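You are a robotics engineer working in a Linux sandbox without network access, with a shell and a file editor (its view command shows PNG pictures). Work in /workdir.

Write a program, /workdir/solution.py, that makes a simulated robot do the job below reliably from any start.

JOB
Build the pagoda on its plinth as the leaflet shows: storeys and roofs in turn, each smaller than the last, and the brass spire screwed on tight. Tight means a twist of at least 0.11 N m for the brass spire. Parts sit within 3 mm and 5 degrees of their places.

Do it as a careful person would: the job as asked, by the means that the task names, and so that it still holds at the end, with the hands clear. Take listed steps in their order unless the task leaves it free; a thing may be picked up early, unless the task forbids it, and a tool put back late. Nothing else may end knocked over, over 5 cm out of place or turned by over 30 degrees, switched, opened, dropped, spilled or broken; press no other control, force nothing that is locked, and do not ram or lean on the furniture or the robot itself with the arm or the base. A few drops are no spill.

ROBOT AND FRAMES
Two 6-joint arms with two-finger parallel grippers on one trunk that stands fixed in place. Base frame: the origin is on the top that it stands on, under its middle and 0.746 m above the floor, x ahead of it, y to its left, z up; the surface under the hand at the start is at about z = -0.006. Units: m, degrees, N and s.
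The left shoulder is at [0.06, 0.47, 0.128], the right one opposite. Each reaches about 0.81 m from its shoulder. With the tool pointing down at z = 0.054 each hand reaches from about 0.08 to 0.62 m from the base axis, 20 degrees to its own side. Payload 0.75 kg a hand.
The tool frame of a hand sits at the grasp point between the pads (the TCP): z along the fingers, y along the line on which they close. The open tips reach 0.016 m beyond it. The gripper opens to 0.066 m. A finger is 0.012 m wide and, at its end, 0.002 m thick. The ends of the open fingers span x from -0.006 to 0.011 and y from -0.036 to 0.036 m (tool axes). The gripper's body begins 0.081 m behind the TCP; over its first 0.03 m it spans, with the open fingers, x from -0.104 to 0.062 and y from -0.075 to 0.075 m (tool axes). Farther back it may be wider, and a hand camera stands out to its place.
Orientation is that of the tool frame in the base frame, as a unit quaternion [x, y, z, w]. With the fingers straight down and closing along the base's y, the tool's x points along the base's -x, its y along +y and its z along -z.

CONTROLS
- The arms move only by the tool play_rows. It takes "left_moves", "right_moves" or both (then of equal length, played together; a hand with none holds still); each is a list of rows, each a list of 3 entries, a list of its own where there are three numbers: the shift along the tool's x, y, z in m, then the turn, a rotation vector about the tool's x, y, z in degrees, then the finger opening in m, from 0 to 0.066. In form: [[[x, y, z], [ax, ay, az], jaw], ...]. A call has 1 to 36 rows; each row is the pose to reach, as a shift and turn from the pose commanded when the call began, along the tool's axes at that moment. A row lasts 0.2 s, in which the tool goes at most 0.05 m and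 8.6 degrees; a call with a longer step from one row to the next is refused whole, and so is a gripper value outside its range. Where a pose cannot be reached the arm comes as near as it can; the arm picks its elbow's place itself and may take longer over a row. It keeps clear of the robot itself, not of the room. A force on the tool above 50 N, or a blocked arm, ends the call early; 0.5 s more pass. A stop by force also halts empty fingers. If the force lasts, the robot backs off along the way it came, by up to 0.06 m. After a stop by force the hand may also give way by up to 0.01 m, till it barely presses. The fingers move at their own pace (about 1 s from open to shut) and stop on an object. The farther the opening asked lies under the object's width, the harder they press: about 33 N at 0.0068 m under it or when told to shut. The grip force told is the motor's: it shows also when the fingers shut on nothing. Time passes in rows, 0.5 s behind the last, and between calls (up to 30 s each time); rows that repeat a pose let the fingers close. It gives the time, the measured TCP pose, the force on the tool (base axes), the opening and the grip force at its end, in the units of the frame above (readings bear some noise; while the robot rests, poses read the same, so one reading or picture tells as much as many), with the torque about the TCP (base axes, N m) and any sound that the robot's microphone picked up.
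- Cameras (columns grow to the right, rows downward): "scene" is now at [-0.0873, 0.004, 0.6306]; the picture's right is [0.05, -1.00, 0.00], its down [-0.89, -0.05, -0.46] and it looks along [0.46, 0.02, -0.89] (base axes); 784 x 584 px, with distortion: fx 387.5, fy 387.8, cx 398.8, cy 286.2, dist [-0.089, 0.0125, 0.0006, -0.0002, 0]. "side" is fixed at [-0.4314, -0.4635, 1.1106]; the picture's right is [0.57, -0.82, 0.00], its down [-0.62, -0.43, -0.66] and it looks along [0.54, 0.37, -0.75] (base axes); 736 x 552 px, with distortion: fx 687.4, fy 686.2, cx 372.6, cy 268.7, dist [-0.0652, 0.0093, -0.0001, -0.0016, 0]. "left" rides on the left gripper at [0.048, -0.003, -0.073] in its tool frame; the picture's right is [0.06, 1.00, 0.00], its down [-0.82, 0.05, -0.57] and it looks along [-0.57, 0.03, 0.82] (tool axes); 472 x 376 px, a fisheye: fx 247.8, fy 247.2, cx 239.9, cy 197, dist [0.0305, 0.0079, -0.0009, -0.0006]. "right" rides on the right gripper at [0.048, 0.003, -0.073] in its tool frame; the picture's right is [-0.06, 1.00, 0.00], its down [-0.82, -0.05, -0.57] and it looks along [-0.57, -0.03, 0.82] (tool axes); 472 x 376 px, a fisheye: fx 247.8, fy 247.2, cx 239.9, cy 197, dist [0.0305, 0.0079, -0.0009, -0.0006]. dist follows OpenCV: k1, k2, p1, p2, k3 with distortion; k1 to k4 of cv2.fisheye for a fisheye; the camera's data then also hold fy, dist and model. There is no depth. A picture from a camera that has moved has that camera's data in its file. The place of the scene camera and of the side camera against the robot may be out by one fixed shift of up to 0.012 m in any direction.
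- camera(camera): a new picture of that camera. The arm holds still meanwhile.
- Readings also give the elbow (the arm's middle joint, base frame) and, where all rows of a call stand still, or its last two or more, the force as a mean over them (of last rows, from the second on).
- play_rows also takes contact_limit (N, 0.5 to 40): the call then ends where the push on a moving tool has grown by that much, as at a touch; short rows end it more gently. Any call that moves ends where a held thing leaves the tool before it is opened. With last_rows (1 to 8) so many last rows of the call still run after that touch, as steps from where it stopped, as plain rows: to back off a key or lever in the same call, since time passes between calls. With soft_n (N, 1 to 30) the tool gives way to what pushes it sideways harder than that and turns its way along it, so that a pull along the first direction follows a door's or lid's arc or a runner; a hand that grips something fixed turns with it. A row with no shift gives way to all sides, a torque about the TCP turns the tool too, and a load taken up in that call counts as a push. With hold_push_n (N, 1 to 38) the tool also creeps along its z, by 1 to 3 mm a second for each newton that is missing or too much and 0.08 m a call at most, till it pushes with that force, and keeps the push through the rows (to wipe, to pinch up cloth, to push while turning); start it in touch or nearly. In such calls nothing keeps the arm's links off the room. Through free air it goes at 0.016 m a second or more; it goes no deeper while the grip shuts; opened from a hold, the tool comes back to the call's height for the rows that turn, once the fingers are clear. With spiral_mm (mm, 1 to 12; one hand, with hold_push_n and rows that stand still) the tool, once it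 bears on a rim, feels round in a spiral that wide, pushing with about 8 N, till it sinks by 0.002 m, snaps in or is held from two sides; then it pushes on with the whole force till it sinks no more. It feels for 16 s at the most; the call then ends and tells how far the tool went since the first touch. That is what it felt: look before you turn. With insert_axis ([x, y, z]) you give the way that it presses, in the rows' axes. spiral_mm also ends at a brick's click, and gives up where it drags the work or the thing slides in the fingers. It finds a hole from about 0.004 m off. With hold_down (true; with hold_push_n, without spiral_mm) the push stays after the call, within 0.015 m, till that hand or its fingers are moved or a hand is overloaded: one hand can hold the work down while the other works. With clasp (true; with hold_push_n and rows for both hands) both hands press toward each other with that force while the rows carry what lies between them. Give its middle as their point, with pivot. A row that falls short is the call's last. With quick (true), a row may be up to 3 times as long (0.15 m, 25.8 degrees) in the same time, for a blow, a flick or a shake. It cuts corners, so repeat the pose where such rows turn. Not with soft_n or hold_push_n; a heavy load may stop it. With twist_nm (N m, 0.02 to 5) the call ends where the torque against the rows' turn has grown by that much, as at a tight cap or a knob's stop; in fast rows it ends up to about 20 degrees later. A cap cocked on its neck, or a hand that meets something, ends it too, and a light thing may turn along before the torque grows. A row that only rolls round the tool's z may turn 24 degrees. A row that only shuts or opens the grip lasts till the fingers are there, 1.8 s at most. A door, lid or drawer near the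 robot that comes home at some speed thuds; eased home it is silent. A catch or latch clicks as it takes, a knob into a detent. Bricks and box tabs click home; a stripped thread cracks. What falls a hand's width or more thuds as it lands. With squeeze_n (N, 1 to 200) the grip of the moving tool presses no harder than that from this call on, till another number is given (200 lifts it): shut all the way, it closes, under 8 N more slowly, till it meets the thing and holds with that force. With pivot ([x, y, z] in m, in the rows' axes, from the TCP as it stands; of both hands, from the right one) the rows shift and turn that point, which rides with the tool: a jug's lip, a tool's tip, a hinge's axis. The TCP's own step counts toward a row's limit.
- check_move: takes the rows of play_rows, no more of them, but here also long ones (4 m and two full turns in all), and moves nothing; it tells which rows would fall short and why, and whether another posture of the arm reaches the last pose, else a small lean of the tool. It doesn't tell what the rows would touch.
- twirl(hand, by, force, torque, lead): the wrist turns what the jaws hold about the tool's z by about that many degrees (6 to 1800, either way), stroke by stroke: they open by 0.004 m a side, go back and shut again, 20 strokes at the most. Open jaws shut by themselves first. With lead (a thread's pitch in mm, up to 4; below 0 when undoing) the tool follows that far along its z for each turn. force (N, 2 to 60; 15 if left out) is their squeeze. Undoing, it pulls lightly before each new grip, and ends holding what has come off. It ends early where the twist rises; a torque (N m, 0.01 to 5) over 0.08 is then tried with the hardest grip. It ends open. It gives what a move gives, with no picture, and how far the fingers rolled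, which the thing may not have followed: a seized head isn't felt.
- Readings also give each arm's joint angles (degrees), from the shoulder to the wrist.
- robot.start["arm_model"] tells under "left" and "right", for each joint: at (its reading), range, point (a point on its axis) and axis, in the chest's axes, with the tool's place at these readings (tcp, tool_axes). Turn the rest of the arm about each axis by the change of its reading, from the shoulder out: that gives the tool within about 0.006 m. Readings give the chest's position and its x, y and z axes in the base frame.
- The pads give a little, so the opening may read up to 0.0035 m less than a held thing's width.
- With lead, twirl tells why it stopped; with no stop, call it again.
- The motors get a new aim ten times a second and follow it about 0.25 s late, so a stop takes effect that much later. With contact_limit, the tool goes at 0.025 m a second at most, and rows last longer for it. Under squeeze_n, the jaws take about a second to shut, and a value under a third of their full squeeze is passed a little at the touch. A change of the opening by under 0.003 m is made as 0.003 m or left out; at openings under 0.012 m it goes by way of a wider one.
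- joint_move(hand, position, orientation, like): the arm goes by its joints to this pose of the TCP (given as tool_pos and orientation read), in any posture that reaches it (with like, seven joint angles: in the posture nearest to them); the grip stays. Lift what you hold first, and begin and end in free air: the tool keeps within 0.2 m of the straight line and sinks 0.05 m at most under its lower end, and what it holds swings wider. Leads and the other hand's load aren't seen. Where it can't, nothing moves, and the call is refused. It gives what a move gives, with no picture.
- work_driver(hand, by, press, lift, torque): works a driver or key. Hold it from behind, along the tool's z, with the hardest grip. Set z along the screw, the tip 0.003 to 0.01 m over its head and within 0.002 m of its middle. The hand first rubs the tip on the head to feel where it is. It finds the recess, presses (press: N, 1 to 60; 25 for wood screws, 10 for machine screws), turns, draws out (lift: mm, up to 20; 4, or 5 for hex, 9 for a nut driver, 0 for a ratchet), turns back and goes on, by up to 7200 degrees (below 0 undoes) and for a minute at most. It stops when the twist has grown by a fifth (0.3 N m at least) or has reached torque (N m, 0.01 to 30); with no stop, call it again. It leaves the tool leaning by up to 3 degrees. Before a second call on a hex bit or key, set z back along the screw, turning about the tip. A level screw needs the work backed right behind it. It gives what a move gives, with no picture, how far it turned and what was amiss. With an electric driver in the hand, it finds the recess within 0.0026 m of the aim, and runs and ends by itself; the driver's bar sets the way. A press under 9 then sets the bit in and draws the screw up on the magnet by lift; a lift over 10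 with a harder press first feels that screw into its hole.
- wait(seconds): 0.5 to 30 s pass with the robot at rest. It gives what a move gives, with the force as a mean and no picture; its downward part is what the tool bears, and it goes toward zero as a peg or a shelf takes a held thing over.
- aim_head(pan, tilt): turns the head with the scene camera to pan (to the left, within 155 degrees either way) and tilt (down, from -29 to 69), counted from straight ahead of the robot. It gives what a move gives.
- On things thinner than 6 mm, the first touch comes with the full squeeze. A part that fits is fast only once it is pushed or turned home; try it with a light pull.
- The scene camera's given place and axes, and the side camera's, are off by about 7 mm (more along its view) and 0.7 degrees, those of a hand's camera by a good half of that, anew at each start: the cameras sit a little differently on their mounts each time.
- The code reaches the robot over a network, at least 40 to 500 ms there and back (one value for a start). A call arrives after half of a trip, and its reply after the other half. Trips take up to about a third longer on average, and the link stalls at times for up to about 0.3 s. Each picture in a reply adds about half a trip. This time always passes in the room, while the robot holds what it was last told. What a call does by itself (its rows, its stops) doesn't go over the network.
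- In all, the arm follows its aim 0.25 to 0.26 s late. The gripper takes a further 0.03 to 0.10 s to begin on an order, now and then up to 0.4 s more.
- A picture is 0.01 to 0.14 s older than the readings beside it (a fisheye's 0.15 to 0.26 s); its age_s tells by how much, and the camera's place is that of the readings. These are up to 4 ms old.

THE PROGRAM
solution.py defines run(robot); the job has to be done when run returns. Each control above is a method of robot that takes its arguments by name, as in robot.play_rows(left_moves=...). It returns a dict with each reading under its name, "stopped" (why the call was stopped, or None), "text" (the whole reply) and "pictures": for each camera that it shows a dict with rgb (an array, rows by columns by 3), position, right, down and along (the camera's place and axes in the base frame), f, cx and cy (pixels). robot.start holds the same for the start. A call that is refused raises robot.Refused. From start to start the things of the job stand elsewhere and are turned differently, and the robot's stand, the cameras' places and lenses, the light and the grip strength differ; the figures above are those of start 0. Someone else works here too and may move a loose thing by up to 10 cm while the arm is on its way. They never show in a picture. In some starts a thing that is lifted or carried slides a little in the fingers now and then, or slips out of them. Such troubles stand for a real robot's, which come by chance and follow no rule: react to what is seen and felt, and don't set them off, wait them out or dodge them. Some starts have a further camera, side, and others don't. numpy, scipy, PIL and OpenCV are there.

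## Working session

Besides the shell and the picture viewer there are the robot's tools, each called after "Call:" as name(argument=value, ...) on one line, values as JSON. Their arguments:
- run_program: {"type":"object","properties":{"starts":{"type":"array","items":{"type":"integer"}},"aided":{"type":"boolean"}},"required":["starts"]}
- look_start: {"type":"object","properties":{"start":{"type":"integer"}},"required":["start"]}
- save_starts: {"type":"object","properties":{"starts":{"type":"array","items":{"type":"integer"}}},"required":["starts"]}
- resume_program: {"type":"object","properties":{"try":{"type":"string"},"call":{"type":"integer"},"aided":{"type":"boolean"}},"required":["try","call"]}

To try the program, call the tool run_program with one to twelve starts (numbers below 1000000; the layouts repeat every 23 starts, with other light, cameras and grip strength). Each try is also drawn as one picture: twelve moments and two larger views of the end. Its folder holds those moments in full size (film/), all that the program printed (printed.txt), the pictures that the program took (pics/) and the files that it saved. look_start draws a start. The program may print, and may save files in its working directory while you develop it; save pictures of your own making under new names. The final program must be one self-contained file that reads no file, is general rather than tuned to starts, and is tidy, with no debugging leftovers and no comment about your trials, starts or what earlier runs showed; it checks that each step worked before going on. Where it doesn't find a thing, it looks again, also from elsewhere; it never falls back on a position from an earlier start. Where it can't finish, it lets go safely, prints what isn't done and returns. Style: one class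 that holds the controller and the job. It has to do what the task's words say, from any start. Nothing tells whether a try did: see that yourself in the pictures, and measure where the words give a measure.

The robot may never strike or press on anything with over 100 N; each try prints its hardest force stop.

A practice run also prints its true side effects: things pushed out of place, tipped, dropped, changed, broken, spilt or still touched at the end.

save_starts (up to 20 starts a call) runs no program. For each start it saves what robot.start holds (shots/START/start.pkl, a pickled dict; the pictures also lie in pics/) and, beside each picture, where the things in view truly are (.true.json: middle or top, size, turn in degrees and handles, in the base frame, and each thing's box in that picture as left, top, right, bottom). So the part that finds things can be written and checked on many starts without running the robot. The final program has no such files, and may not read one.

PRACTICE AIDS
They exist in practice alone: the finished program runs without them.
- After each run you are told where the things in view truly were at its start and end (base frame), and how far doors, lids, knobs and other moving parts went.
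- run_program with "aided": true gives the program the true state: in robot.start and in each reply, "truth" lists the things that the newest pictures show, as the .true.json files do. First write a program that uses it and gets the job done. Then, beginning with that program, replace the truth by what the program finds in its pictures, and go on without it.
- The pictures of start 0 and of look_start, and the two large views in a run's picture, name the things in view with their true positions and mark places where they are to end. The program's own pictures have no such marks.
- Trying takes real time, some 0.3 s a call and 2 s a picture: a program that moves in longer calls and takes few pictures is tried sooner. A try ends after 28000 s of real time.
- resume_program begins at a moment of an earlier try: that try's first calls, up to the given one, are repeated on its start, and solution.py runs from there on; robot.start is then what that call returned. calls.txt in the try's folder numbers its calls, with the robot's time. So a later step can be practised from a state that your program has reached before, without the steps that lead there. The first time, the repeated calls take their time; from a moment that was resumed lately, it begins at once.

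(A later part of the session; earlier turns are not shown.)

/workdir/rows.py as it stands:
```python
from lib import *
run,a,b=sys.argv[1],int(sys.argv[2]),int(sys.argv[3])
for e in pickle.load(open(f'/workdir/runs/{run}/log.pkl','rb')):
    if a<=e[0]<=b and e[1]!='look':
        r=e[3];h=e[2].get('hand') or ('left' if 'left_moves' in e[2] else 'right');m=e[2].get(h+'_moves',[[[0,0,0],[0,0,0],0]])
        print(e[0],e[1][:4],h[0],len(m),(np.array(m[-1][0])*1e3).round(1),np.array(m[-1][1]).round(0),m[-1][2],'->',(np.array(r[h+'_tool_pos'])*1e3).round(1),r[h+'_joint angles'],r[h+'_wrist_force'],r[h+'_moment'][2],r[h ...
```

```bash
cd /workdir && for r in runs/03[056]*; do echo -n "$(basename $r): "; grep -E "^[0-9]+ ( spire|caught| lower)" $r/log.txt | grep -B4 caught | grep -E "spire|caught" | sed -E 's/^[0-9]+ +spire [0-9.]+ [0-9. ]+\[/[/; s/ true.*tilt ([0-9]+) roof \S+ (\S+) plinth \S+ \[[^,]*,[^,]*, ([^]]*)\].*/ t\1 r\2 F\3;/; s/ +/ /g' | tail -3 | tr '\n' ' '; echo; done
```

```text
030_start100: [-0.4 -0.3 14.6] [ 0.6 -0.6] t1 r0 F1.5; [ 0.5 -0.3 5.9] [ 0.2 -0. ] t0 r0 F6.2; 476 caught True 
030_start101: [-0.3 0.5 14.4] [-0.1 0.4] t1 r0 F2.4; [ 0.4 -0.1 6.5] [0.5 0.4] t1 r1 F7.2; 376 caught True 
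030_start107: [ 0.6 0.1 14. ] [0.2 0.1] t1 r0 F1.2; [0.1 0.5 6.3] [-1.7 -1.9] t1 r1 F1.7; 382 caught True 
030_start112: [ 0.2 -0.3 12.8] [ 0.4 -0.1] t2 r0 F3.1; [-0.1 -0.5 5.7] [-0.4 -0.6] t2 r2 F2.6; 425 caught True 
030_start114: [-0. 0.2 12.4] [ 0.1 -0. ] t1 r0 F1.8; [-0.2 -0.7 6.1] [ 0.7 -0.7] t1 r1 F2.5; 408 caught True 
030_start92: [ 0.1 0.2 12.7] [-0.1 -0.1] t1 r0 F3.4; [ 0.3 -0.5 6.1] [ 0.5 -0.4] t1 r1 F3.9; 405 caught True 
030_start94: [ 0.1 0.2 14.1] [ 0.3 -0.2] t0 r0 F2.0; [0.5 0.2 6.6] [ 0.4 -0.1] t1 r1 F5.4; 379 caught True 
030_start95: [ 0.5 0.1 13.4] [0.7 0.1] t1 r0 F1.4; [0.6 0.1 6.7] [ 0.5 -0.2] t1 r1 F5.6; 455 caught True 
030_start96: [ 0.5 -0.7 12.9] [-0.2 -0.3] t1 r0 F2.6; [ 0. -0.5 5.2] [-0.2 -0. ] t2 r2 F8.3; 490 caught True 
030_start97: [-0.2 0.3 13.8] [-0.1 0.7] t1 r0 F3.0; [ 0. -0.1 6.6] [0.3 0.4] t1 r1 F4.3; 419 caught True 
030_start98: [ 0.4 -0.3 13.1] [0.2 0.1] t1 r0 F1.8; [ 0.4 -0. 5.8] [0.8 0.3] t2 r2 F8.5; 417 caught True 
030_start99: [-0.1 0.1 13.8] [ 0.3 -0.1] t0 r0 F2.4; [ 0.5 -0.4 5.2] [-0.2 0.6] t1 r1 F5.8; 391 caught True 
035_start139: [-0.1 -0.2 12.9] [-0.1 -0.2] t1 r0 F0.9; [0.4 0.4 5.3] [-0.5 -0.5] t1 r1 F9.8; 489 caught True 
035_start145: [-0.1 0.4 12.3] [ 0.2 -0.3] t1 r0 F3.0; [ 0.7 -0.5 5.8] [ 0.4 -0.4] t1 r1 F2.8; 424 caught True 
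035_start148: [-0.5 -0.3 12.9] [0. 0.2] t1 r0 F3.4; [0.4 0.4 6. ] [0.3 0.5] t1 r1 F-0.9; 388 caught True 
035_start149: [-0.1 0.3 12.9] [0.4 0.1] t1 r0 F2.2; [ 0.4 -0.2 6.6] [1. 0.5] t1 r1 F8.6; 443 caught True 
035_start150: 
035_start151: [ 0.5 0.1 13.5] [ 0.2 -0. ] t0 r0 F3.0; [ 0.4 -0.3 6.4] [ 0.4 -0. ] t1 r1 F4.8; 382 caught True 
035_start152: [ 0.2 -0.1 12.8] [-0. 0.2] t2 r0 F2.3; [ 0.3 -0.1 6.2] [0.4 0.9] t2 r2 F0.9; 372 caught True 
035_start154: [-0.3 0.3 13.1] [-0. -0.] t1 r0 F3.7; [0.5 0.1 6.3] [ 0.2 -0.3] t1 r1 F4.2; 378 caught True 
035_start155: [ 0.1 0.1 11.6] [0.3 0.4] t2 r0 F2.9; [ 0.4 -0.2 6.5] [0.3 0.6] t2 r2 F1.1; 382 caught True 
035_start156: [-0.7 -0. 12.2] [ 0.1 -0.3] t0 r0 F3.1; [-0.3 -0.8 5.2] [ 0.1 -0.7] t1 r1 F1.9; 365 caught True 
035_start157: [-0.1 0. 12.7] [-0.1 -0.4] t1 r0 F3.6; [-0.2 -0.3 6.3] [ 1. -0.2] t1 r1 F-3.4; 377 caught True 
035_start159: [-0.5 -0.2 12.4] [0.3 0.4] t2 r0 F2.2; [-0.2 -0.1 6.5] [0.8 0.4] t2 r2 F0.9; 444 caught True 
036_start161: [-0.6 -0.6 12.6] [-0.2 0.1] t1 r0 F2.6; [ 0. -0.5 6.3] [-0.2 -0.4] t1 r1 F7.3; 444 caught True 
036_start162: [ 0.2 0.1 13. ] [-0.1 0.1] t0 r0 F1.0; [0.4 0.1 5.9] [-0.2 -0.2] t0 r0 F7.3; 486 caught True 
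036_start163: [ 0.7 0.4 13.7] [0.1 0. ] t0 r0 F2.6; [0.3 0.2 6.1] [0.2 0.1] t1 r1 F7.2; 380 caught True 
036_start164: [ 0.1 -0.4 6.8] [-0.5 -0.2] t0 r0 F5.1; [ 0.4 -0.4 6.5] [ 1.1 -0.3] t0 r0 F-4.2; 397 caught True 
036_start165: [ 0.1 0.1 10.8] [ 0.7 -0.5] t1 r0 F1.3; [ 0.1 -0.7 5.1] [-0.3 -0.3] t0 r0 F3.2; 417 caught True 
036_start166: [ 0.1 0.1 13.7] [0.2 0.2] t1 r0 F2.6; [-0.3 -0.1 6.5] [-0.4 0.5] t3 r3 F11.4; 497 caught True 
036_start167: [-0.4 -0.4 13.2] [-0.3 0.3] t1 r0 F2.9; [ 0.4 -0.1 5.6] [0.3 0.4] t2 r1 F3.8; 405 caught True 
036_start170: [-0. -0.2 12.5] [ 0.1 -0.7] t1 r0 F1.7; [ 0.3 -0.5 6.1] [ 0.4 -0.5] t1 r1 F3.1; 344 caught True 
036_start173: 
036_start180: [-0.2 0.5 12.6] [ 0.4 -0. ] t1 r0 F3.9; [-0.4 -0.4 6.4] [-0.1 0.1] t1 r1 F11.2; 368 caught True 
036_start182: [ 0.6 0.5 11.5] [ 0.1 -0. ] t2 r0 F3.0; [ 0.2 -0.1 6.3] [1. 0.6] t2 r2 F7.9; 653 caught True 
036_start183: [ 0.1 -0.7 12.1] [0.3 0. ] t2 r0 F2.1; [-0.3 -0.6 6.4] [ 0.6 -0.1] t2 r2 F2.9; 486 caught True 
```

```bash
cd /workdir && for r in runs/036_start166 runs/036_start182; do echo $r; grep -E "^[0-9]+ ( spire|caught|Trouble|pick \w+ 9|stance|   !)" $r/log.txt | sed -E 's/ true (\[[^]]*\]).*tilt ([0-9]+) roof \S+ (\S+) plinth \S+ (\[[^]]*\]).*/ \1 t\2 r\3 F\4;/; s/ +/ /g' | head -48 | cut -c1-130; done; for r in runs/03[056]*; do echo -n "$(grep -c '^[0-9]*  spire' $r/log.txt) "; done
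```

```text
runs/036_start166
300 stance ('left', 0.035) (np.float64(-66.33686840923673), 5, 100)
300 pick right 9 336 68 0.37 [ 14. 2. 148. 33. 65. 62.] at [ 0.16 -0.32 0.01] [-0.98 0. -0.21] t 461.1
304 Trouble: the right arm stopped short: out of reach
306 stance ('left', 0.035) (np.float64(-66.34291204045999), 5, 100)
306 pick right 9 168 -102 0.74 [ 48. -12. 148. 7. 54. -65.] at [ 0.15 -0.33 0.01] [-0.98 0. -0.21] t 471.7
317 ! play_rows stopped in row 5 (right hand): the held thing left the tool; the comma None
318 Trouble: the right arm stopped short: stopped in row 5 (right hand): the held thing left the tool; the commanded pose is now t
321 stance ('left', 0.035) (np.float64(-66.33428463832502), 5, 100)
321 pick right 9 204 -102 0.42 [ 74. -7. 147. -21. 58. 58.] at [ 0.17 -0.33 0.01] [-0.98 0. -0.21] t 494.3
323 Trouble: the spire needs another grip
325 stance ('left', 0.035) (np.float64(-66.33436721440447), 5, 100)
325 pick right 9 168 -102 0.69 [ 44. -14. 151. 10. 52. -54.] at [ 0.16 -0.33 0.01] [-0.98 0. -0.21] t 500.5
347 stance ('left', 0.035) (np.float64(-66.34033708890352), 5, 100)
347 pick right 9 0 68 0.92 [100. -4. 151. -45. 51. -45.] at [ 0.16 -0.27 0.01] [-0.98 0. -0.21] t 533.1
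369 stance ('left', 0.035) (np.float64(-66.33528769826705), 5, 100)
369 pick left 9 264 5 0.78 [-84. 54. 43. 2. 79. -18.] at [ 0.13 -0.12 0. ] [0. 0. 1.] t 571.4
387 spire 0.83 0.58 [-2.3 6.8 31.9] [ 0.1 -0.6] [-7. 2. 32.] t0 r0 F[-3.1, 6.0, -5.7];
391 spire 0.83 0.60 [ 0.2 -0.6 12.5] [0.1 0. ] [ 0. 0. 13.] t0 r0 F[2.9, -7.7, 2.4];
398 spire 0.83 0.61 [-1.3 1. 12.6] [-0.1 -0.1] [-2. 0. 14.] t1 r0 F[2.6, -6.7, 3.1];
404 spire 0.83 0.59 [-0.7 0. 12.9] [0. 0.2] [-1. 0. 14.] t1 r0 F[2.4, -7.7, 2.4];
410 spire 0.82 0.59 [0.5 1.9 9. ] [0.1 0.5] [-2. 3. 10.] t2 r1 F[-0.8, 2.9, 7.9];
415 spire 0.85 0.60 [ 1.2 2.1 12.3] [0.6 0.5] [-2. 4. 13.] t2 r0 F[1.8, -6.4, 3.1];
421 spire 0.86 0.63 [ 0.6 -0.5 12.9] [0.2 0. ] [ 0. 2. 13.] t1 r0 F[2.9, -7.9, 3.8];
429 spire 0.81 0.60 [0.9 1.3 8. ] [ 7.7 11.5] [-4. 10. 8.] t16 r1 F[-0.9, 1.6, 12.9];
436 spire 0.82 0.63 [0.8 1.4 7.8] [ 6.8 10.8] [-3. 9. 7.] t15 r1 F[-2.1, 5.0, -1.7];
439 caught True
442 stance ('left', 0.012) (np.float64(-66.33528769826705), 0, 150)
443 Trouble: the spire is not on its stud
445 stance ('left', 0.035) (np.float64(-66.43651295221207), 5, 100)
445 pick left 9 348 78 0.70 [-55. 5. 133. -33. 53. -27.] at [0.12 0.2 0.01] [-0.98 -0. -0.21] t 688.7
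470 stance ('left', 0.035) (np.float64(-66.43350471890014), 5, 100)
470 pick left 9 24 5 0.99 [-87. 4. 128. 0. 43. -3.] at [0.08 0.15 0.01] [0. 0. 1.] t 729.8
484 spire 0.82 0.57 [-4.2 3. 30.8] [ 0.1 -0.2] [-5. -1. 32.] t1 r0 F[-2.9, 7.0, -5.5];
487 spire 0.84 0.61 [ 0.1 0.1 13.7] [0.2 0.2] [-1. 1. 14.] t1 r0 F[2.6, -7.3, 2.6];
497 spire 0.77 0.19 0.57 [-0.3 -0.1 6.5] [-0.4 0.5] [0. 2. 8.] t3 r3 F[0.6, -4.4, 11.4];
497 caught True
500 stance ('left', 0.012) (np.float64(-66.43350471890014), 0, 150)
505 Trouble: the top roof is not as expected
505 stance ('left', 0.012) (np.float64(-66.44459513664832), 0, 150)
runs/036_start182
162 ! play_rows stopped in row 4 (left hand): the held thing left the tool; the comman None
163 Trouble: the left arm stopped short: stopped in row 4 (left hand): the held thing left the tool; the commanded pose is now the
258 ! play_rows stopped in row 6 (left hand): the held thing left the tool; the comman None
259 Trouble: the left arm stopped short: stopped in row 6 (left hand): the held thing left the tool; the commanded pose is now the
483 stance ('right', 0.035) (np.float64(48.05419985324601), 25, 50)
483 pick right 9 168 -90 0.52 [ 33. 56. 39. -13. 73. 95.] at [ 0.61 -0.18 0.01] [-0.98 -0. -0.21] t 821.9
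485 Trouble: the spire needs another grip
487 stance ('right', 0.035) (np.float64(48.0659105540667), 25, 50)
487 pick right 9 156 -102 0.40 [28. 47. 60. 1. 49. 85.] at [ 0.62 -0.18 0.01] [-0.98 0. -0.21] t 830.2
509 stance ('right', 0.035) (np.float64(48.0499197934742), 25, 50)
509 pick right 9 0 68 0.89 [ 18. 31. 95. 41. 35. 107.] at [ 0.55 -0.22 0.01] [-0.98 0. -0.21] t 869.5
537 stance ('right', 0.035) (np.float64(48.05796528983936), 25, 50)
537 pick right 9 324 25 1.00 [24. 45. 65. 0. 46. -0.] at [ 0.63 -0.22 -0. ] [0. 0. 1.] t 922.2
552 spire 0.74 0.60 [-2.5 7.4 23.2] [2.6 1.6] [-4. 7. 23.] t1 r0 F[-5.0, -5.8, -3.6];
559 spire 0.71 0.67 [-0.5 -0.7 11.3] [0.2 0.3] [-1. -2. 11.] t2 r0 F[4.1, 4.8, 1.9];
566 spire 0.72 0.68 [ 0.5 0.5 11.6] [0.2 0.1] [-1. -1. 11.] t2 r0 F[3.7, 5.3, 1.6];
571 spire 0.74 0.69 [-1.4 -0.3 8.8] [0.2 0.2] [-3. -3. 9.] t3 r1 F[2.8, 2.4, 6.8];
578 spire 0.74 0.63 [-6. -4.5 9.6] [0.6 0.4] [-6. -6. 9.] t1 r0 F[-3.4, -3.9, -3.2];
581 caught True
584 stance ('right', 0.012) (np.float64(48.05796528983936), 25, 50)
585 Trouble: the spire is not on its stud
587 stance ('right', 0.035) (np.float64(48.05796528983936), 25, 50)
587 pick left 9 12 68 0.78 [ -69. 42. 76. -35. 37. -141.] at [ 0.22 -0.14 0.01] [-0.98 -0. -0.21] t 1003.4
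612 stance ('right', 0.035) (np.float64(48.05796528983936), 25, 50)
612 pick right 9 156 25 0.97 [ 88. 5. 133. -39. 37. 95.] at [ 0.15 -0.15 -0.01] [0. 0. 1.] t 1052.6
627 spire 0.74 0.59 [-8.7 4.9 24.9] [1.5 0.4] [-9. 3. 24.] t1 r0 F[-4.4, -5.3, -4.1];
633 spire 0.73 0.65 [ 0.9 0.3 12.3] [0.2 0.1] [ 0. 0. 12.] t2 r0 F[4.2, 5.1, 1.9];
640 spire 0.74 0.65 [-0.5 1.6 14.3] [-0.3 -0.2] [-1. 1. 14.] t2 r0 F[3.8, 5.9, 3.9];
647 spire 0.75 0.66 [ 0.6 0.5 11.5] [ 0.1 -0. ] [ 0. 0. 11.] t2 r0 F[5.1, 6.1, 3.0];
653 spire 0.72 0.67 [ 0.2 -0.1 6.3] [1. 0.6] [-1. -1. 8.] t2 r2 F[0.2, 0.2, 7.9];
653 caught True
656 stance ('right', 0.012) (np.float64(48.05796528983936), 25, 50)
3 4 5 13 4 4 3 3 14 3 3 3 4 4 4 12 0 5 4 3 7 5 3 3 7 3 7 4 3 12 4 3 0 4 10 8 
```

```bash
cd /workdir && tail -n 40 src/e[0-4].py; for r in 031 032 033 034 037 038; do echo $r; head -3 runs/${r}*/calls.txt | cut -c1-150; done; cat src/k0.py | sed -n 1,82p
```

```text
==> src/e0.py <==
def rows(b,h,path,**k):
    back=inv(forward(h,b.aim[h]));st=[untwist(back@T) for T in forward(h,path)]
    r=b.note(b.robot.play_rows(**{h+'_moves':[[s[:3].tolist(),np.degrees(s[3:]).tolist(),float(b.jaw[h])] for s in st]},**k))
    b.aim[h]=path[-1] if not r['stopped'] else b.read[h].copy()
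    return r
R6=np.radians([0,0,0,0,0,1])
def rep(b,h,tag='',look=True):
    r=b.reply
    if look: b.look(h)
    say(tag,'q6 %.1f'%np.degrees(b.read[h][5]),rel(9) if look else '',r[h+'_moment'],r[h+'_wrist_force'],r[h+'_tool_pos'],r[h+'_finger_gap'])

==> src/e1.py <==

def run(robot):
    st=robot.start;h='right';log=[]
    P=truepose({t['name']:t for t in st['truth']}[NAMES[0]])
    aim=[downward(st[h+'_tool_pos'])]
    robot.joint_move(hand=h,position=list(aim[0][:3,3]),orientation=list(Rotation.from_matrix(aim[0][:3,:3]).as_quat()))
    def go(poses,jaw=OPEN):
        rows=[[list(x[:3]),list(np.degrees(x[3:])),jaw] for x in (untwist(inv(aim[0])@T) for T in chain(aim[0],poses))]
        r=robot.play_rows(**{h+'_moves':rows});aim[0]=poses[-1];return r
    G=downward(P[:3,3]+(0,-.015,.085),76,15)
    go([pose((0,0,.1))@G,G]);q0=solve(h,G);print(np.degrees(q0))
    for j in range(6):
        for d in list(np.arange(2.4,-2.5,-.6))+list(np.arange(-1.8,2.5,.6)):
            q=q0+np.eye(6)[j]*np.radians(d);r=go([forward(h,q)]*2)
            c=robot.camera(camera=h)
            log.append((j,d,q,r,c['pictures'][h]))
    pickle.dump(log,open('log.pkl','wb'))

==> src/e2.py <==
def rows(b,h,path,**k):
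    back=inv(forward(h,b.aim[h]));st=[untwist(back@T) for T in forward(h,path)]
    r=b.note(b.robot.play_rows(**{h+'_moves':[[s[:3].tolist(),np.degrees(s[3:]).tolist(),float(b.jaw[h])] for s in st]},**k))
    b.aim[h]=path[-1] if not r['stopped'] else b.read[h].copy()
    return r
R6=np.radians([0,0,0,0,0,1])
def rep(b,h,tag='',look=True):
    r=b.reply
    if look: b.look(h)
    say(tag,'q6 %.1f'%np.degrees(b.read[h][5]),rel(9) if look else '',r[h+'_moment'],r[h+'_wrist_force'],r[h+'_tool_pos'],r[h+'_finger_gap'])
def yaws():
    return [round((DEV.truth[NAMES[k]]['yaw']-DEV.truth[NAMES[0]]['yaw']+45)%90-45) for k in (2,4,6,8)],(DEV.truth[NAMES[9]]['yaw']-DEV.truth[NAMES[8]]['yaw'])%360
def exp(b):
    h='right';P=bearing(h,b.read[h],5)
    b.play(h,[b.aim[h]+2*P],rest=3)
    rows(b,h,b.aim[h]+np.outer(np.linspace(3,100,33),R6));rows(b,h,[b.aim[h]]*5);rep(b,h,'turned');print(yaws())
    for i in range(22):
        rows(b,h,[b.aim[h]-4*R6]*5);b.look(h);say('%.1f %.1f'%(np.degrees(b.aim[h][5]),np.degrees(b.read[h][5])),b.reply[h+'_moment'][2],yaws(),DEV.truth[NAMES[0]]['yaw'])
MAIN=exp
RESUME="/workdir/runs/020_start0/state518.pkl"

==> src/e3.py <==
def rows(b,h,path,**k):
    back=inv(forward(h,b.aim[h]));st=[untwist(back@T) for T in forward(h,path)]
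    r=b.note(b.robot.play_rows(**{h+'_moves':[[s[:3].tolist(),np.degrees(s[3:]).tolist(),float(b.jaw[h])] for s in st]},**k))
    b.aim[h]=path[-1] if not r['stopped'] else b.read[h].copy()
    return r
R6=np.radians([0,0,0,0,0,1])
def rep(b,h,tag='',look=True):
    r=b.reply
    if look: b.look(h)
    say(tag,'q6 %.1f'%np.degrees(b.read[h][5]),rel(9) if look else '',r[h+'_moment'],r[h+'_wrist_force'],r[h+'_tool_pos'],r[h+'_finger_gap'])

def exp(b):
    h='right';P=bearing(h,b.read[h],5)
    for i in range(4): b.play(h,[b.aim[h]+P],rest=3);rep(b,h,'pressed',False)
    rows(b,h,b.aim[h]+np.outer(np.linspace(3,75,25),R6));rep(b,h,'turned')
    for i in range(22):
        rows(b,h,[b.aim[h]+1.5*R6]*5);rep(b,h,'%.1f'%np.degrees(b.aim[h][5]),i%2)
MAIN=exp
RESUME="/workdir/runs/020_start0/state518.pkl"

==> src/e4.py <==
def peek(b):
    c=b.robot.r.camera(camera="left");t=[t for t in c["truth"] if t["name"]==NAMES[9]][0]
    return np.array(t["centre"])*1e3,t["yaw"],t["tilt"]
def MAIN(b):
    h='left';rng=np.random.default_rng(0)
    yaw,pitch,swing=b.stance(h,.012);b.reach_top(h,yaw,pitch);res={}
    p0,y0,_=peek(b)
    for i in range(60):
        mode='ABC'[i%3];p0,y,_=peek(b)
        dy=rng.uniform(-6,6);dx=rng.uniform(-1,2.5)
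        b.swivel(h,yaw+(y+88+22.5)%45-22.5+dy,-3)
        hh=np.clip(b.see_top(h),0,.007)
        b.seat=pose(-dx*1e-3*b.tool(h)[:3,0])@b.seat
        b.fingers(h,OPEN,squeeze_n=12 if mode=='C' else 200)
        try: b.clasp_top(h,hh,.023)
        except RuntimeError: b.fingers(h,OPEN);continue
        b.swivel(h,b.clasp.yaw,14);g=b.gap[h];F=b.push(h)
        if mode=='B': b.swivel(h,b.clasp.yaw,-2)
        b.fingers(h,.04);p,_,t=peek(b)
        cl=np.linalg.norm(p-p0)>6
        res.setdefault(mode,[]).append('%.1f%s'%(g*1e3,'*' if cl else ''))
        if cl:
            out=[]
            for a in (20,40,60):
                b.swivel(h,b.clasp.yaw+20,-3);p,y1,t=peek(b);out.append((round(np.linalg.norm(p-p0)),y1-y))
            builtins.print(mode,'dx %.1f dy %.1f F %.0f'%(dx,dy,F),out)
        b.fingers(h,OPEN)
    for m in res: builtins.print(m,*res[m])
031
1 1.0 s joint_move
2 2.4 s play_rows
3 4.4 s play_rows
032
1 1.0 s joint_move
2 2.4 s play_rows
3 4.4 s play_rows
033
1 1.0 s joint_move
2 2.4 s play_rows
3 4.4 s play_rows
034
1 1.0 s joint_move
2 2.4 s play_rows
3 4.4 s play_rows
037
1 0.9 s joint_move
2 2.1 s play_rows
3 3.7 s play_rows
038
1 0.9 s joint_move
2 2.1 s play_rows
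3 3.7 s play_rows

SHOULDERS = {'left': np.array([0.06, 0.47, 0.1278]), 'right': np.array([0.06, -0.47, 0.1278])}
OTHER = {'left': 'right', 'right': 'left'}
UPPER, CRANK, FORE, HAND = np.hypot(0.3, 0.06), np.arctan2(0.06, 0.3), 0.3, 0.1998
LOWEST, HIGHEST = np.radians([[-168, -98, 24, -165, 18, -168], [168, 65, 170, 165, 122, 168]])
STOPS = np.radians([[-174, -103, 15, -174, 5, -174], [174, 69, 177, 174, 125, 174]])
STIFFNESS = np.array([43, 265, 227, 78, 37, 10.4])

def forward(hand, q):
    """Tool poses of joint angles (any number of them)."""
    q = np.asarray(q)
    T = pose(SHOULDERS[hand])
    for j, (a, b), link in zip(range(6), [(0, 1), (2, 0), (2, 0), (0, 1), (2, 0), (0, 1)],
                               [(0, 0, 0), (0.06, 0, 0.3), (0, 0, FORE), (0, 0, 0), (0, 0, 0), (0, 0, HAND)]):
        joint = np.tile(np.eye(4), q.shape[:-1] + (1, 1))
        joint[..., a, a] = joint[..., b, b] = np.cos(q[..., j])
        joint[..., b, a], joint[..., a, b] = np.sin(q[..., j]), -np.sin(q[..., j])
        T = T @ joint @ pose(link)
    return T

def solve(hand, T):
    """Joint angles of tool poses (any number of them); not a number where the arm is too short."""
    wrist = T[..., :3, 3] - HAND * T[..., :3, 2] - SHOULDERS[hand]
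    waist, out = np.arctan2(wrist[..., 1], wrist[..., 0]), np.hypot(wrist[..., 0], wrist[..., 1])
    cosine = ((wrist ** 2).sum(-1) - UPPER ** 2 - FORE ** 2) / (2 * UPPER * FORE)
    bend = np.arccos(np.where(np.abs(cosine) <= 1, cosine, np.nan))
    lean = np.arctan2(out, wrist[..., 2]) - np.arctan2(FORE * np.sin(bend), UPPER + FORE * np.cos(bend))
    c, s, ca, sa = np.cos(waist), np.sin(waist), np.cos(lean + bend), np.sin(lean + bend)
    M = np.stack([c * ca, s * ca, -sa, -s, c, 0 * c, c * sa, s * sa, ca], -1).reshape(*c.shape, 3, 3) @ T[..., :3, :3]
    return np.stack([waist, lean - CRANK, bend + CRANK, np.arctan2(M[..., 1, 2], M[..., 0, 2]),
                     np.arccos(np.clip(M[..., 2, 2], -1, 1)), np.arctan2(M[..., 2, 1], -M[..., 2, 0])], -1)

def slack(hand, T, trim=0):
    """Degrees left to the nearest joint limit at each pose; negative out of reach."""
    q = solve(hand, np.asarray(T)) - trim
    return np.nan_to_num(np.degrees(np.minimum(q - LOWEST, HIGHEST - q).min(-1)), nan=-90)

def downward(place, yaw=0, pitch=0):
    return pose(place) @ turn('z', yaw) @ turn('y', 180 - pitch)

def lifted(T, height):
    return pose((0, 0, height)) @ T

def heading(T):
    """Degrees by which a pose is turned about the vertical."""
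    return np.degrees(np.arctan2(T[1, 0] - T[0, 1], T[0, 0] + T[1, 1]))

def upright(T):
    """The same place and heading, standing level."""
    return pose(T[:3, 3]) @ turn('z', heading(T))

def quartered(T, like):
    """The quarter turn of a square part's pose that is nearest to like."""
    return max((T @ turn('z', a) for a in QUARTERS), key=lambda Q: np.sum(Q[:3, :3] * like[:3, :3]))

def apart(a, b):
    """Distance (m) and angle (degrees) between two poses."""
    step = untwist(inv(a) @ b)
    return np.linalg.norm(step[:3]), np.degrees(np.linalg.norm(step[3:]))

def line(hand, start, end, stride=0.04, swing=7.5):
    """Joint angles from just after start to end, no more than stride (m) and swing (degrees) apart at the tool."""
    tools = forward(hand, np.linspace(start, end, 9))
    steps = np.array([apart(a, b) for a, b in zip(tools, tools[1:])]).max(0) * 8
    return np.linspace(start, end, int(max(steps / (stride, swing))) + 2)[1:]

def droop(hand, q):
    """How far the soft joints typically hang beyond their command."""
    reach = np.linalg.norm((forward(hand, q)[..., :2, 3] - SHOULDERS[hand][:2]), axis=-1)
    return np.radians(np.multiply.outer(reach, [0, 2.1, 0, 0, 0, 0]) + [0, 0, 0.45, 0, 0, 0])

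def bearing(hand, q, push):
    """How far the command has to lie beyond the joints for the tool to bear straight down with this force."""
    rise = np.stack([(forward(hand, q + 1e-5 * e) - forward(hand, q))[..., 2, 3] for e in np.eye(6)], -1) / 1e-5
    return -push * rise / STIFFNESS

def read_pose(reply, hand):
    return pose(reply[hand + '_tool_pos'], Rotation.from_quat(reply[hand + '_orientation']).as_matrix())

def facing(direction):
    """Axes whose z runs along direction."""
    return np.linalg.svd(np.array([direction]))[2][::-1].T
```

```bash
cd /workdir && cat runs/037_start180/log.txt runs/037_start180/printed.txt | cut -c1-200 | head -30; echo; cat runs/038_start180/printed.txt | cut -c1-200| head; sed -n '364,376p' runs/036_start180/calls.txt | cut -c1-100; ls runs/036_start180/*.pkl; python3 rows.py 036_start180 362 373 | cut -c1-200; sed -n '/^VERBOSE=False;RESUME/,$p' solution.py | head -30
```

```text
0 end 0
(0, 0, 0) 0 {} 0.0356 [-1  0  0] y-88 t0
[-1  0  0] y-88 t0
(0, 0, 0) -20 {} 0.0356 [-1  0  0] y-88 t0
(0, 0, 0) -20 {} 0.0356 [-1  0  0] y-88 t0
(0, 0, 0) 40 {} 0.0356 [-1  0  0] y-88 t0
200 0.0206 32.7 (0, 0, 0) 0 {} 0.0356 [-1  1  0] y-88 t0
(0, 0, 0) 40 {} 0.0356 [-1  0  0] y-87 t0
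15 0.0007 1.1 (0, 0, 0) 0 {} 0.0357 [ 0 -3  0] y-110 t0
(0, 0, 0) 40 {} 0.0357 [ 0 -3  0] y-110 t0
8 0.0125 5.1 (0, 0, 0) 0 {} 0.0364 [ 0 -4  0] y-110 t0
(0, 0, 0) 40 {} 0.0364 [ 0 -4  0] y-110 t0
200 0.0 23.7 (0, 0, 0) 0 {} 0.036 [ 0 -4  0] y-110 t0
(0, 0, 0) 40 {} 0.036 [ 0 -4  0] y-110 t0
15 0.0126 16.9 (0, 0, 0) 0 {} 0.0356 [ 0 -4  0] y-110 t0
(0, 0, 0) 40 {} 0.0356 [ 0 -4  0] y-110 t0
8 0.0125 10.2 (0, 0, 0) 0 {} 0.0356 [ 1 -5  0] y-110 t0
(0, 0, 0) 40 {} 0.0356 [ 1 -4  0] y-110 t0
200 0.0 26.0 (0, 0, 0) 0 {} 0.036 [-2 -3  0] y-110 t0
(0, 0, 0) 40 {} 0.036 [-1 -3  0] y-109 t0
15 0.0125 11.5 (0, 0, 0) 0 {} 0.0364 [ 0 -3  0] y-110 t0
(0, 0, 0) 40 {} 0.0364 [ 0 -3  0] y-110 t0
8 0.0126 6.8 (0, 0, 0) 0 {} 0.0356 [ 1 -4  0] y-109 t0
(0, 0, 0) 40 {} 0.0356 [ 1 -4  0] y-109 t0

A 20.6 20.6 20.7 20.6 20.6 20.6 20.6 20.6 20.6 20.6 20.6 20.6 20.6 20.7 20.6 20.6 20.6 20.6 20.6 20.6
B 20.6 20.6 20.6 20.6 20.6 20.6 20.6 20.6 21.3 20.6 20.6 20.6 20.6 20.6 20.6 20.6 20.6 20.6 20.6 20.7
C 21.1 21.0 21.1 21.0 21.0 21.0 21.0 21.0 21.0 21.1 21.0 21.0 21.0 21.0 21.0 21.1 21.0 21.0 21.1 21.1
364 581.0 s play_rows
365 582.6 s play_rows
366 584.2 s play_rows
367 586.0 s play_rows
368 586.1 s camera
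369 587.8 s play_rows
370 590.0 s play_rows
371 591.6 s play_rows
372 591.8 s camera
373 595.8 s play_rows
374 595.9 s camera
375 600.3 s play_rows
376 600.5 s camera
runs/036_start180/log.pkl
runs/036_start180/state115.pkl
runs/036_start180/state14.pkl
runs/036_start180/state158.pkl
runs/036_start180/state193.pkl
runs/036_start180/state228.pkl
runs/036_start180/state269.pkl
runs/036_start180/state310.pkl
runs/036_start180/state336.pkl
runs/036_start180/state351.pkl
runs/036_start180/state371.pkl
runs/036_start180/state374.pkl
runs/036_start180/state45.pkl
runs/036_start180/state531.pkl
runs/036_start180/state533.pkl
runs/036_start180/state549.pkl
runs/036_start180/state79.pkl
362 play l 5 [ 0.4 -0.4  6. ] [-0.  0.  0.] 0.0 -> [254.9  67.3 286.1] [66.4, 20.7, 0.0, 50.3, -5.4, 108.5, -1.0] [2.9, -7.5, 2.7] 0.01 0.0206 
363 play l 5 [ 0.5 -0.4  6. ] [-0.  0.  0.] 0.0 -> [254.6  68.9 284.2] [66.4, 20.1, 0.0, 51.7, -5.4, 107.7, -1.0] [1.1, -2.6, 2.3] 0.0 0.0206 
364 play l 5 [ 0.5 -0.5  6.1] [-0.  0.  0.] 0.0 -> [254.1  70.1 283.9] [66.4, 19.5, 0.0, 52.7, -5.5, 107.1, -1.0] [2.2, -5.0, 8.8] -0.02 0.0206 
365 play l 5 [-0.8 -0.1  2.5] [-0. -0.  0.] 0.0 -> [254.2  70.2 283.9] [66.4, 19.0, 0.0, 53.4, -5.5, 106.3, -1.2] [1.0, -4.4, 10.2] 0.06 0.0206 
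366 play l 5 [ 0.  -0.2  2.5] [-0. -0.  0.] 0.0 -> [254.1  70.5 284. ] [66.4, 18.6, 0.0, 54.1, -5.5, 105.8, -1.2] [1.2, -3.6, 12.6] 0.03 0.0206 
367 play l 6 [-0.  0.  0.] [ 0. -0.  0.] 0.0 -> [254.   70.3 283.9] [66.4, 18.5, 0.0, 54.2, -5.4, 105.6, -1.2] [2.0, -3.5, 11.2] -0.02 0.0206 
369 play l 3 [-0.  0.  0.] [ 0. -0.  0.] 0.032 -> [253.6  71.5 279.9] [66.4, 18.5, 0.0, 55.0, -5.4, 105.5, -1.2] [-0.1, -0.6, 1.5] 0.0 0.0316 
370 play l 8 [-0.  0.  0.] [ 0. -0.  0.] 0.032 -> [255.1  69.4 277.8] [66.4, 19.2, 0.0, 54.4, -5.6, 105.6, -0.8] [2.3, -5.1, 7.3] 0.06 0.0319 
371 play l 3 [-0.  0.  0.] [ 0. -0.  0.] 0.066 -> [255.6  69.5 277.7] [66.4, 19.1, 0.0, 54.5, -5.5, 105.5, -1.0] [2.9, -4.4, 8.4] 0.06 0.0658 
373 play l 15 [352.3 210.1   8.1] [ -2.   6. -64.] 0.066 -> [306.2 477.9 281. ] [2.9, -21.1, 0.0, 101.4, -5.9, 99.0, -0.4] [3.3, -0.4, 1.8] -0.01 0.0659 
VERBOSE=False;RESUME=None;MAIN=lambda b:b.build()
def peek(b):
    c=b.robot.r.camera(camera="left");t=[t for t in c["truth"] if t["name"]==NAMES[9]][0]
    return np.array(t["centre"])*1e3,t["yaw"],t["tilt"]
def MAIN(b):
    h='left';rng=np.random.default_rng(0)
    yaw,pitch,swing=b.stance(h,.012);b.reach_top(h,yaw,pitch);res={}
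    p0,y0,_=peek(b)
    for i in range(60):
        mode='ABC'[i%3];p0,y,_=peek(b)
        dy=rng.uniform(-6,6);dx=rng.uniform(-1,2.5)
        b.swivel(h,yaw+(y+88+22.5)%45-22.5+dy,-3)
        hh=np.clip(b.see_top(h),0,.007)
        b.seat=pose(-dx*1e-3*b.tool(h)[:3,0])@b.seat
        b.fingers(h,OPEN,squeeze_n=12 if mode=='C' else 200)
        try: b.clasp_top(h,hh,.023)
        except RuntimeError: b.fingers(h,OPEN);continue
        b.swivel(h,b.clasp.yaw,14);g=b.gap[h];F=b.push(h)
        if mode=='B': b.swivel(h,b.clasp.yaw,-2)
        b.fingers(h,.04);p,_,t=peek(b)
        cl=np.linalg.norm(p-p0)>6
        res.setdefault(mode,[]).append('%.1f%s'%(g*1e3,'*' if cl else ''))
        if cl:
            out=[]
            for a in (20,40,60):
                b.swivel(h,b.clasp.yaw+20,-3);p,y1,t=peek(b);out.append((round(np.linalg.norm(p-p0)),y1-y))
            builtins.print(mode,'dx %.1f dy %.1f F %.0f'%(dx,dy,F),out)
        b.fingers(h,OPEN)
    for m in res: builtins.print(m,*res[m])
RESUME='/workdir/runs/036_start180/state374.pkl'
```

```bash
cd /workdir && for r in 030_start112 030_start96 035_start149 035_start155 036_start161 036_start164; do echo -n "$r: "; grep -E "^[0-9]+ ( spire| lower)" runs/$r/log.txt | sed -n '/spire/,$p' | sed -E 's/^[0-9]+ +spire [0-9. ]+(\[[^]]*\]).*/\1/; s/.*lower.*, ([^]]*)\]/L\1/; s/ +/ /g' | tr '\n' ' '; echo; done; python3 rows.py 036_start166 402 410 | cut -c1-170
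```

```text
030_start112: [ 3.6 -2.3 29.4] [ 0.6 0.4 12.4] [-0.1 -0.1 12.7] L1.2 [1. 1. 8.1] [ 2.6 2.4 11.1] [ 2.6 2.3 12.3] [-0.5 1.5 13.3] [-0.2 0.8 14.7] L3.1 [-0.1 1.1 8.1] [ 3. 3. 11.9] [ 3.1 2.9 11.7] [ 0.2 -0.3 12.8] L2.6 [-0.1 -0.5 5.7] 
030_start96: [-0. -7.9 26.5] [ 0.1 0.8 14.6] [ 0.7 0.4 13.3] [ 0.2 -0.4 12.9] L10.4 [0.7 1.4 7.7] [ 1.4 2.4 11.8] [ 1.6 2.5 12.4] [-0.3 -0.3 13.1] L7.2 [0.1 1. 7.5] [ 1.1 2.7 12.2] [ 0.9 2.7 12.2] [ 0.1 -1.4 12.1] [ 0.5 -0.7 12.9] L8.3 [ 0. -0.5 5.2] 
035_start149: [-0.9 -4.4 26.9] [ 0.9 0. 12. ] [ 0.9 0.1 12.8] [ 0.5 -0.1 12.1] L4.0 [-1.1 0.9 9.4] [-0.1 0.6 11.2] L5.4 [-0.1 1.1 9.5] [ 0.8 2.5 12.2] [-0.1 1.2 13.5] L3.7 [-0.3 1.5 9.6] [-0.1 0.3 12.9] L8.6 [ 0.4 -0.2 6.6] 
035_start155: [ 0. -4.2 29.8] [ 0.3 0.1 12.8] L2.5 [-0.8 -1.6 8.5] [-2.4 -3.8 10.5] [-2.4 -3.8 12.3] [ 0.1 0.1 11.6] L1.1 [ 0.4 -0.2 6.5] 
036_start161: [-1. -7.8 28.4] [ 0.3 0.6 14.6] [ 0.4 0.9 12.9] [-0.2 0.5 12.9] L5.0 [-1.7 0.4 9.1] [-0.6 -0.6 12.6] L7.3 [ 0. -0.5 6.3] 
036_start164: [-1.8 -0.1 28.1] [-0.3 -0.4 13.7] L5.1 [ 0.1 -0.4 6.8] [ 0.4 -0.4 6.5] L7.7 
402 play l 6 [-0.1  0.9 -0.1] [-0. -0. -0.] 0.0 -> [249.5  46.3 291.1] [68.2, 22.3, 0.0, 46.9, -5.5, 106.6, -2.0] [2.6, -7.4, 3.8] -0.03 0.0206 
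403 play l 6 [-0.2  0.4 -0.2] [-0. -0. -0.] 0.0 -> [250.5  46.3 291.6] [68.2, 22.8, 0.0, 46.0, -5.8, 107.3, -2.3] [2.4, -7.7, 2.4] -0.03 0.0206 
405 play l 5 [ 1.6 -0.5  6. ] [-0.  1.  0.] 0.0 -> [249.9  47.4 287.3] [68.2, 22.4, 0.0, 47.4, -5.8, 106.7, -2.0] [2.5, -7.8, 2.9] -0.03 0.0206 
406 play l 5 [ 1.6 -0.5  6.1] [-0.  1.  0.] 0.0 -> [249.6  49.5 287.2] [68.1, 21.1, 0.0, 49.6, -5.7, 105.2, -2.0] [2.3, -6.2, 7.9] 0.03 0.0206 
407 play l 5 [ 0.8 -0.5  6.1] [-0.  0.  0.] 0.0 -> [248.9  51.9 287.1] [68.0, 20.0, 0.0, 51.4, -5.6, 104.0, -2.0] [2.0, -6.0, 11.0] 0.02 0.0206 
408 play l 5 [ 0.9 -0.5  6.1] [-0.  0.  0.] 0.0 -> [249.2  52.4 287. ] [68.0, 19.6, 0.0, 52.1, -5.7, 103.5, -2.0] [2.1, -4.1, 13.7] -0.02 0.0206 
409 play l 6 [ 0. -0.  0.] [-0. -0. -0.] 0.0 -> [248.6  53.4 286.9] [68.0, 19.7, 0.0, 51.9, -5.6, 104.0, -2.0] [-0.8, 2.9, 7.9] 0.01 0.0206 
```

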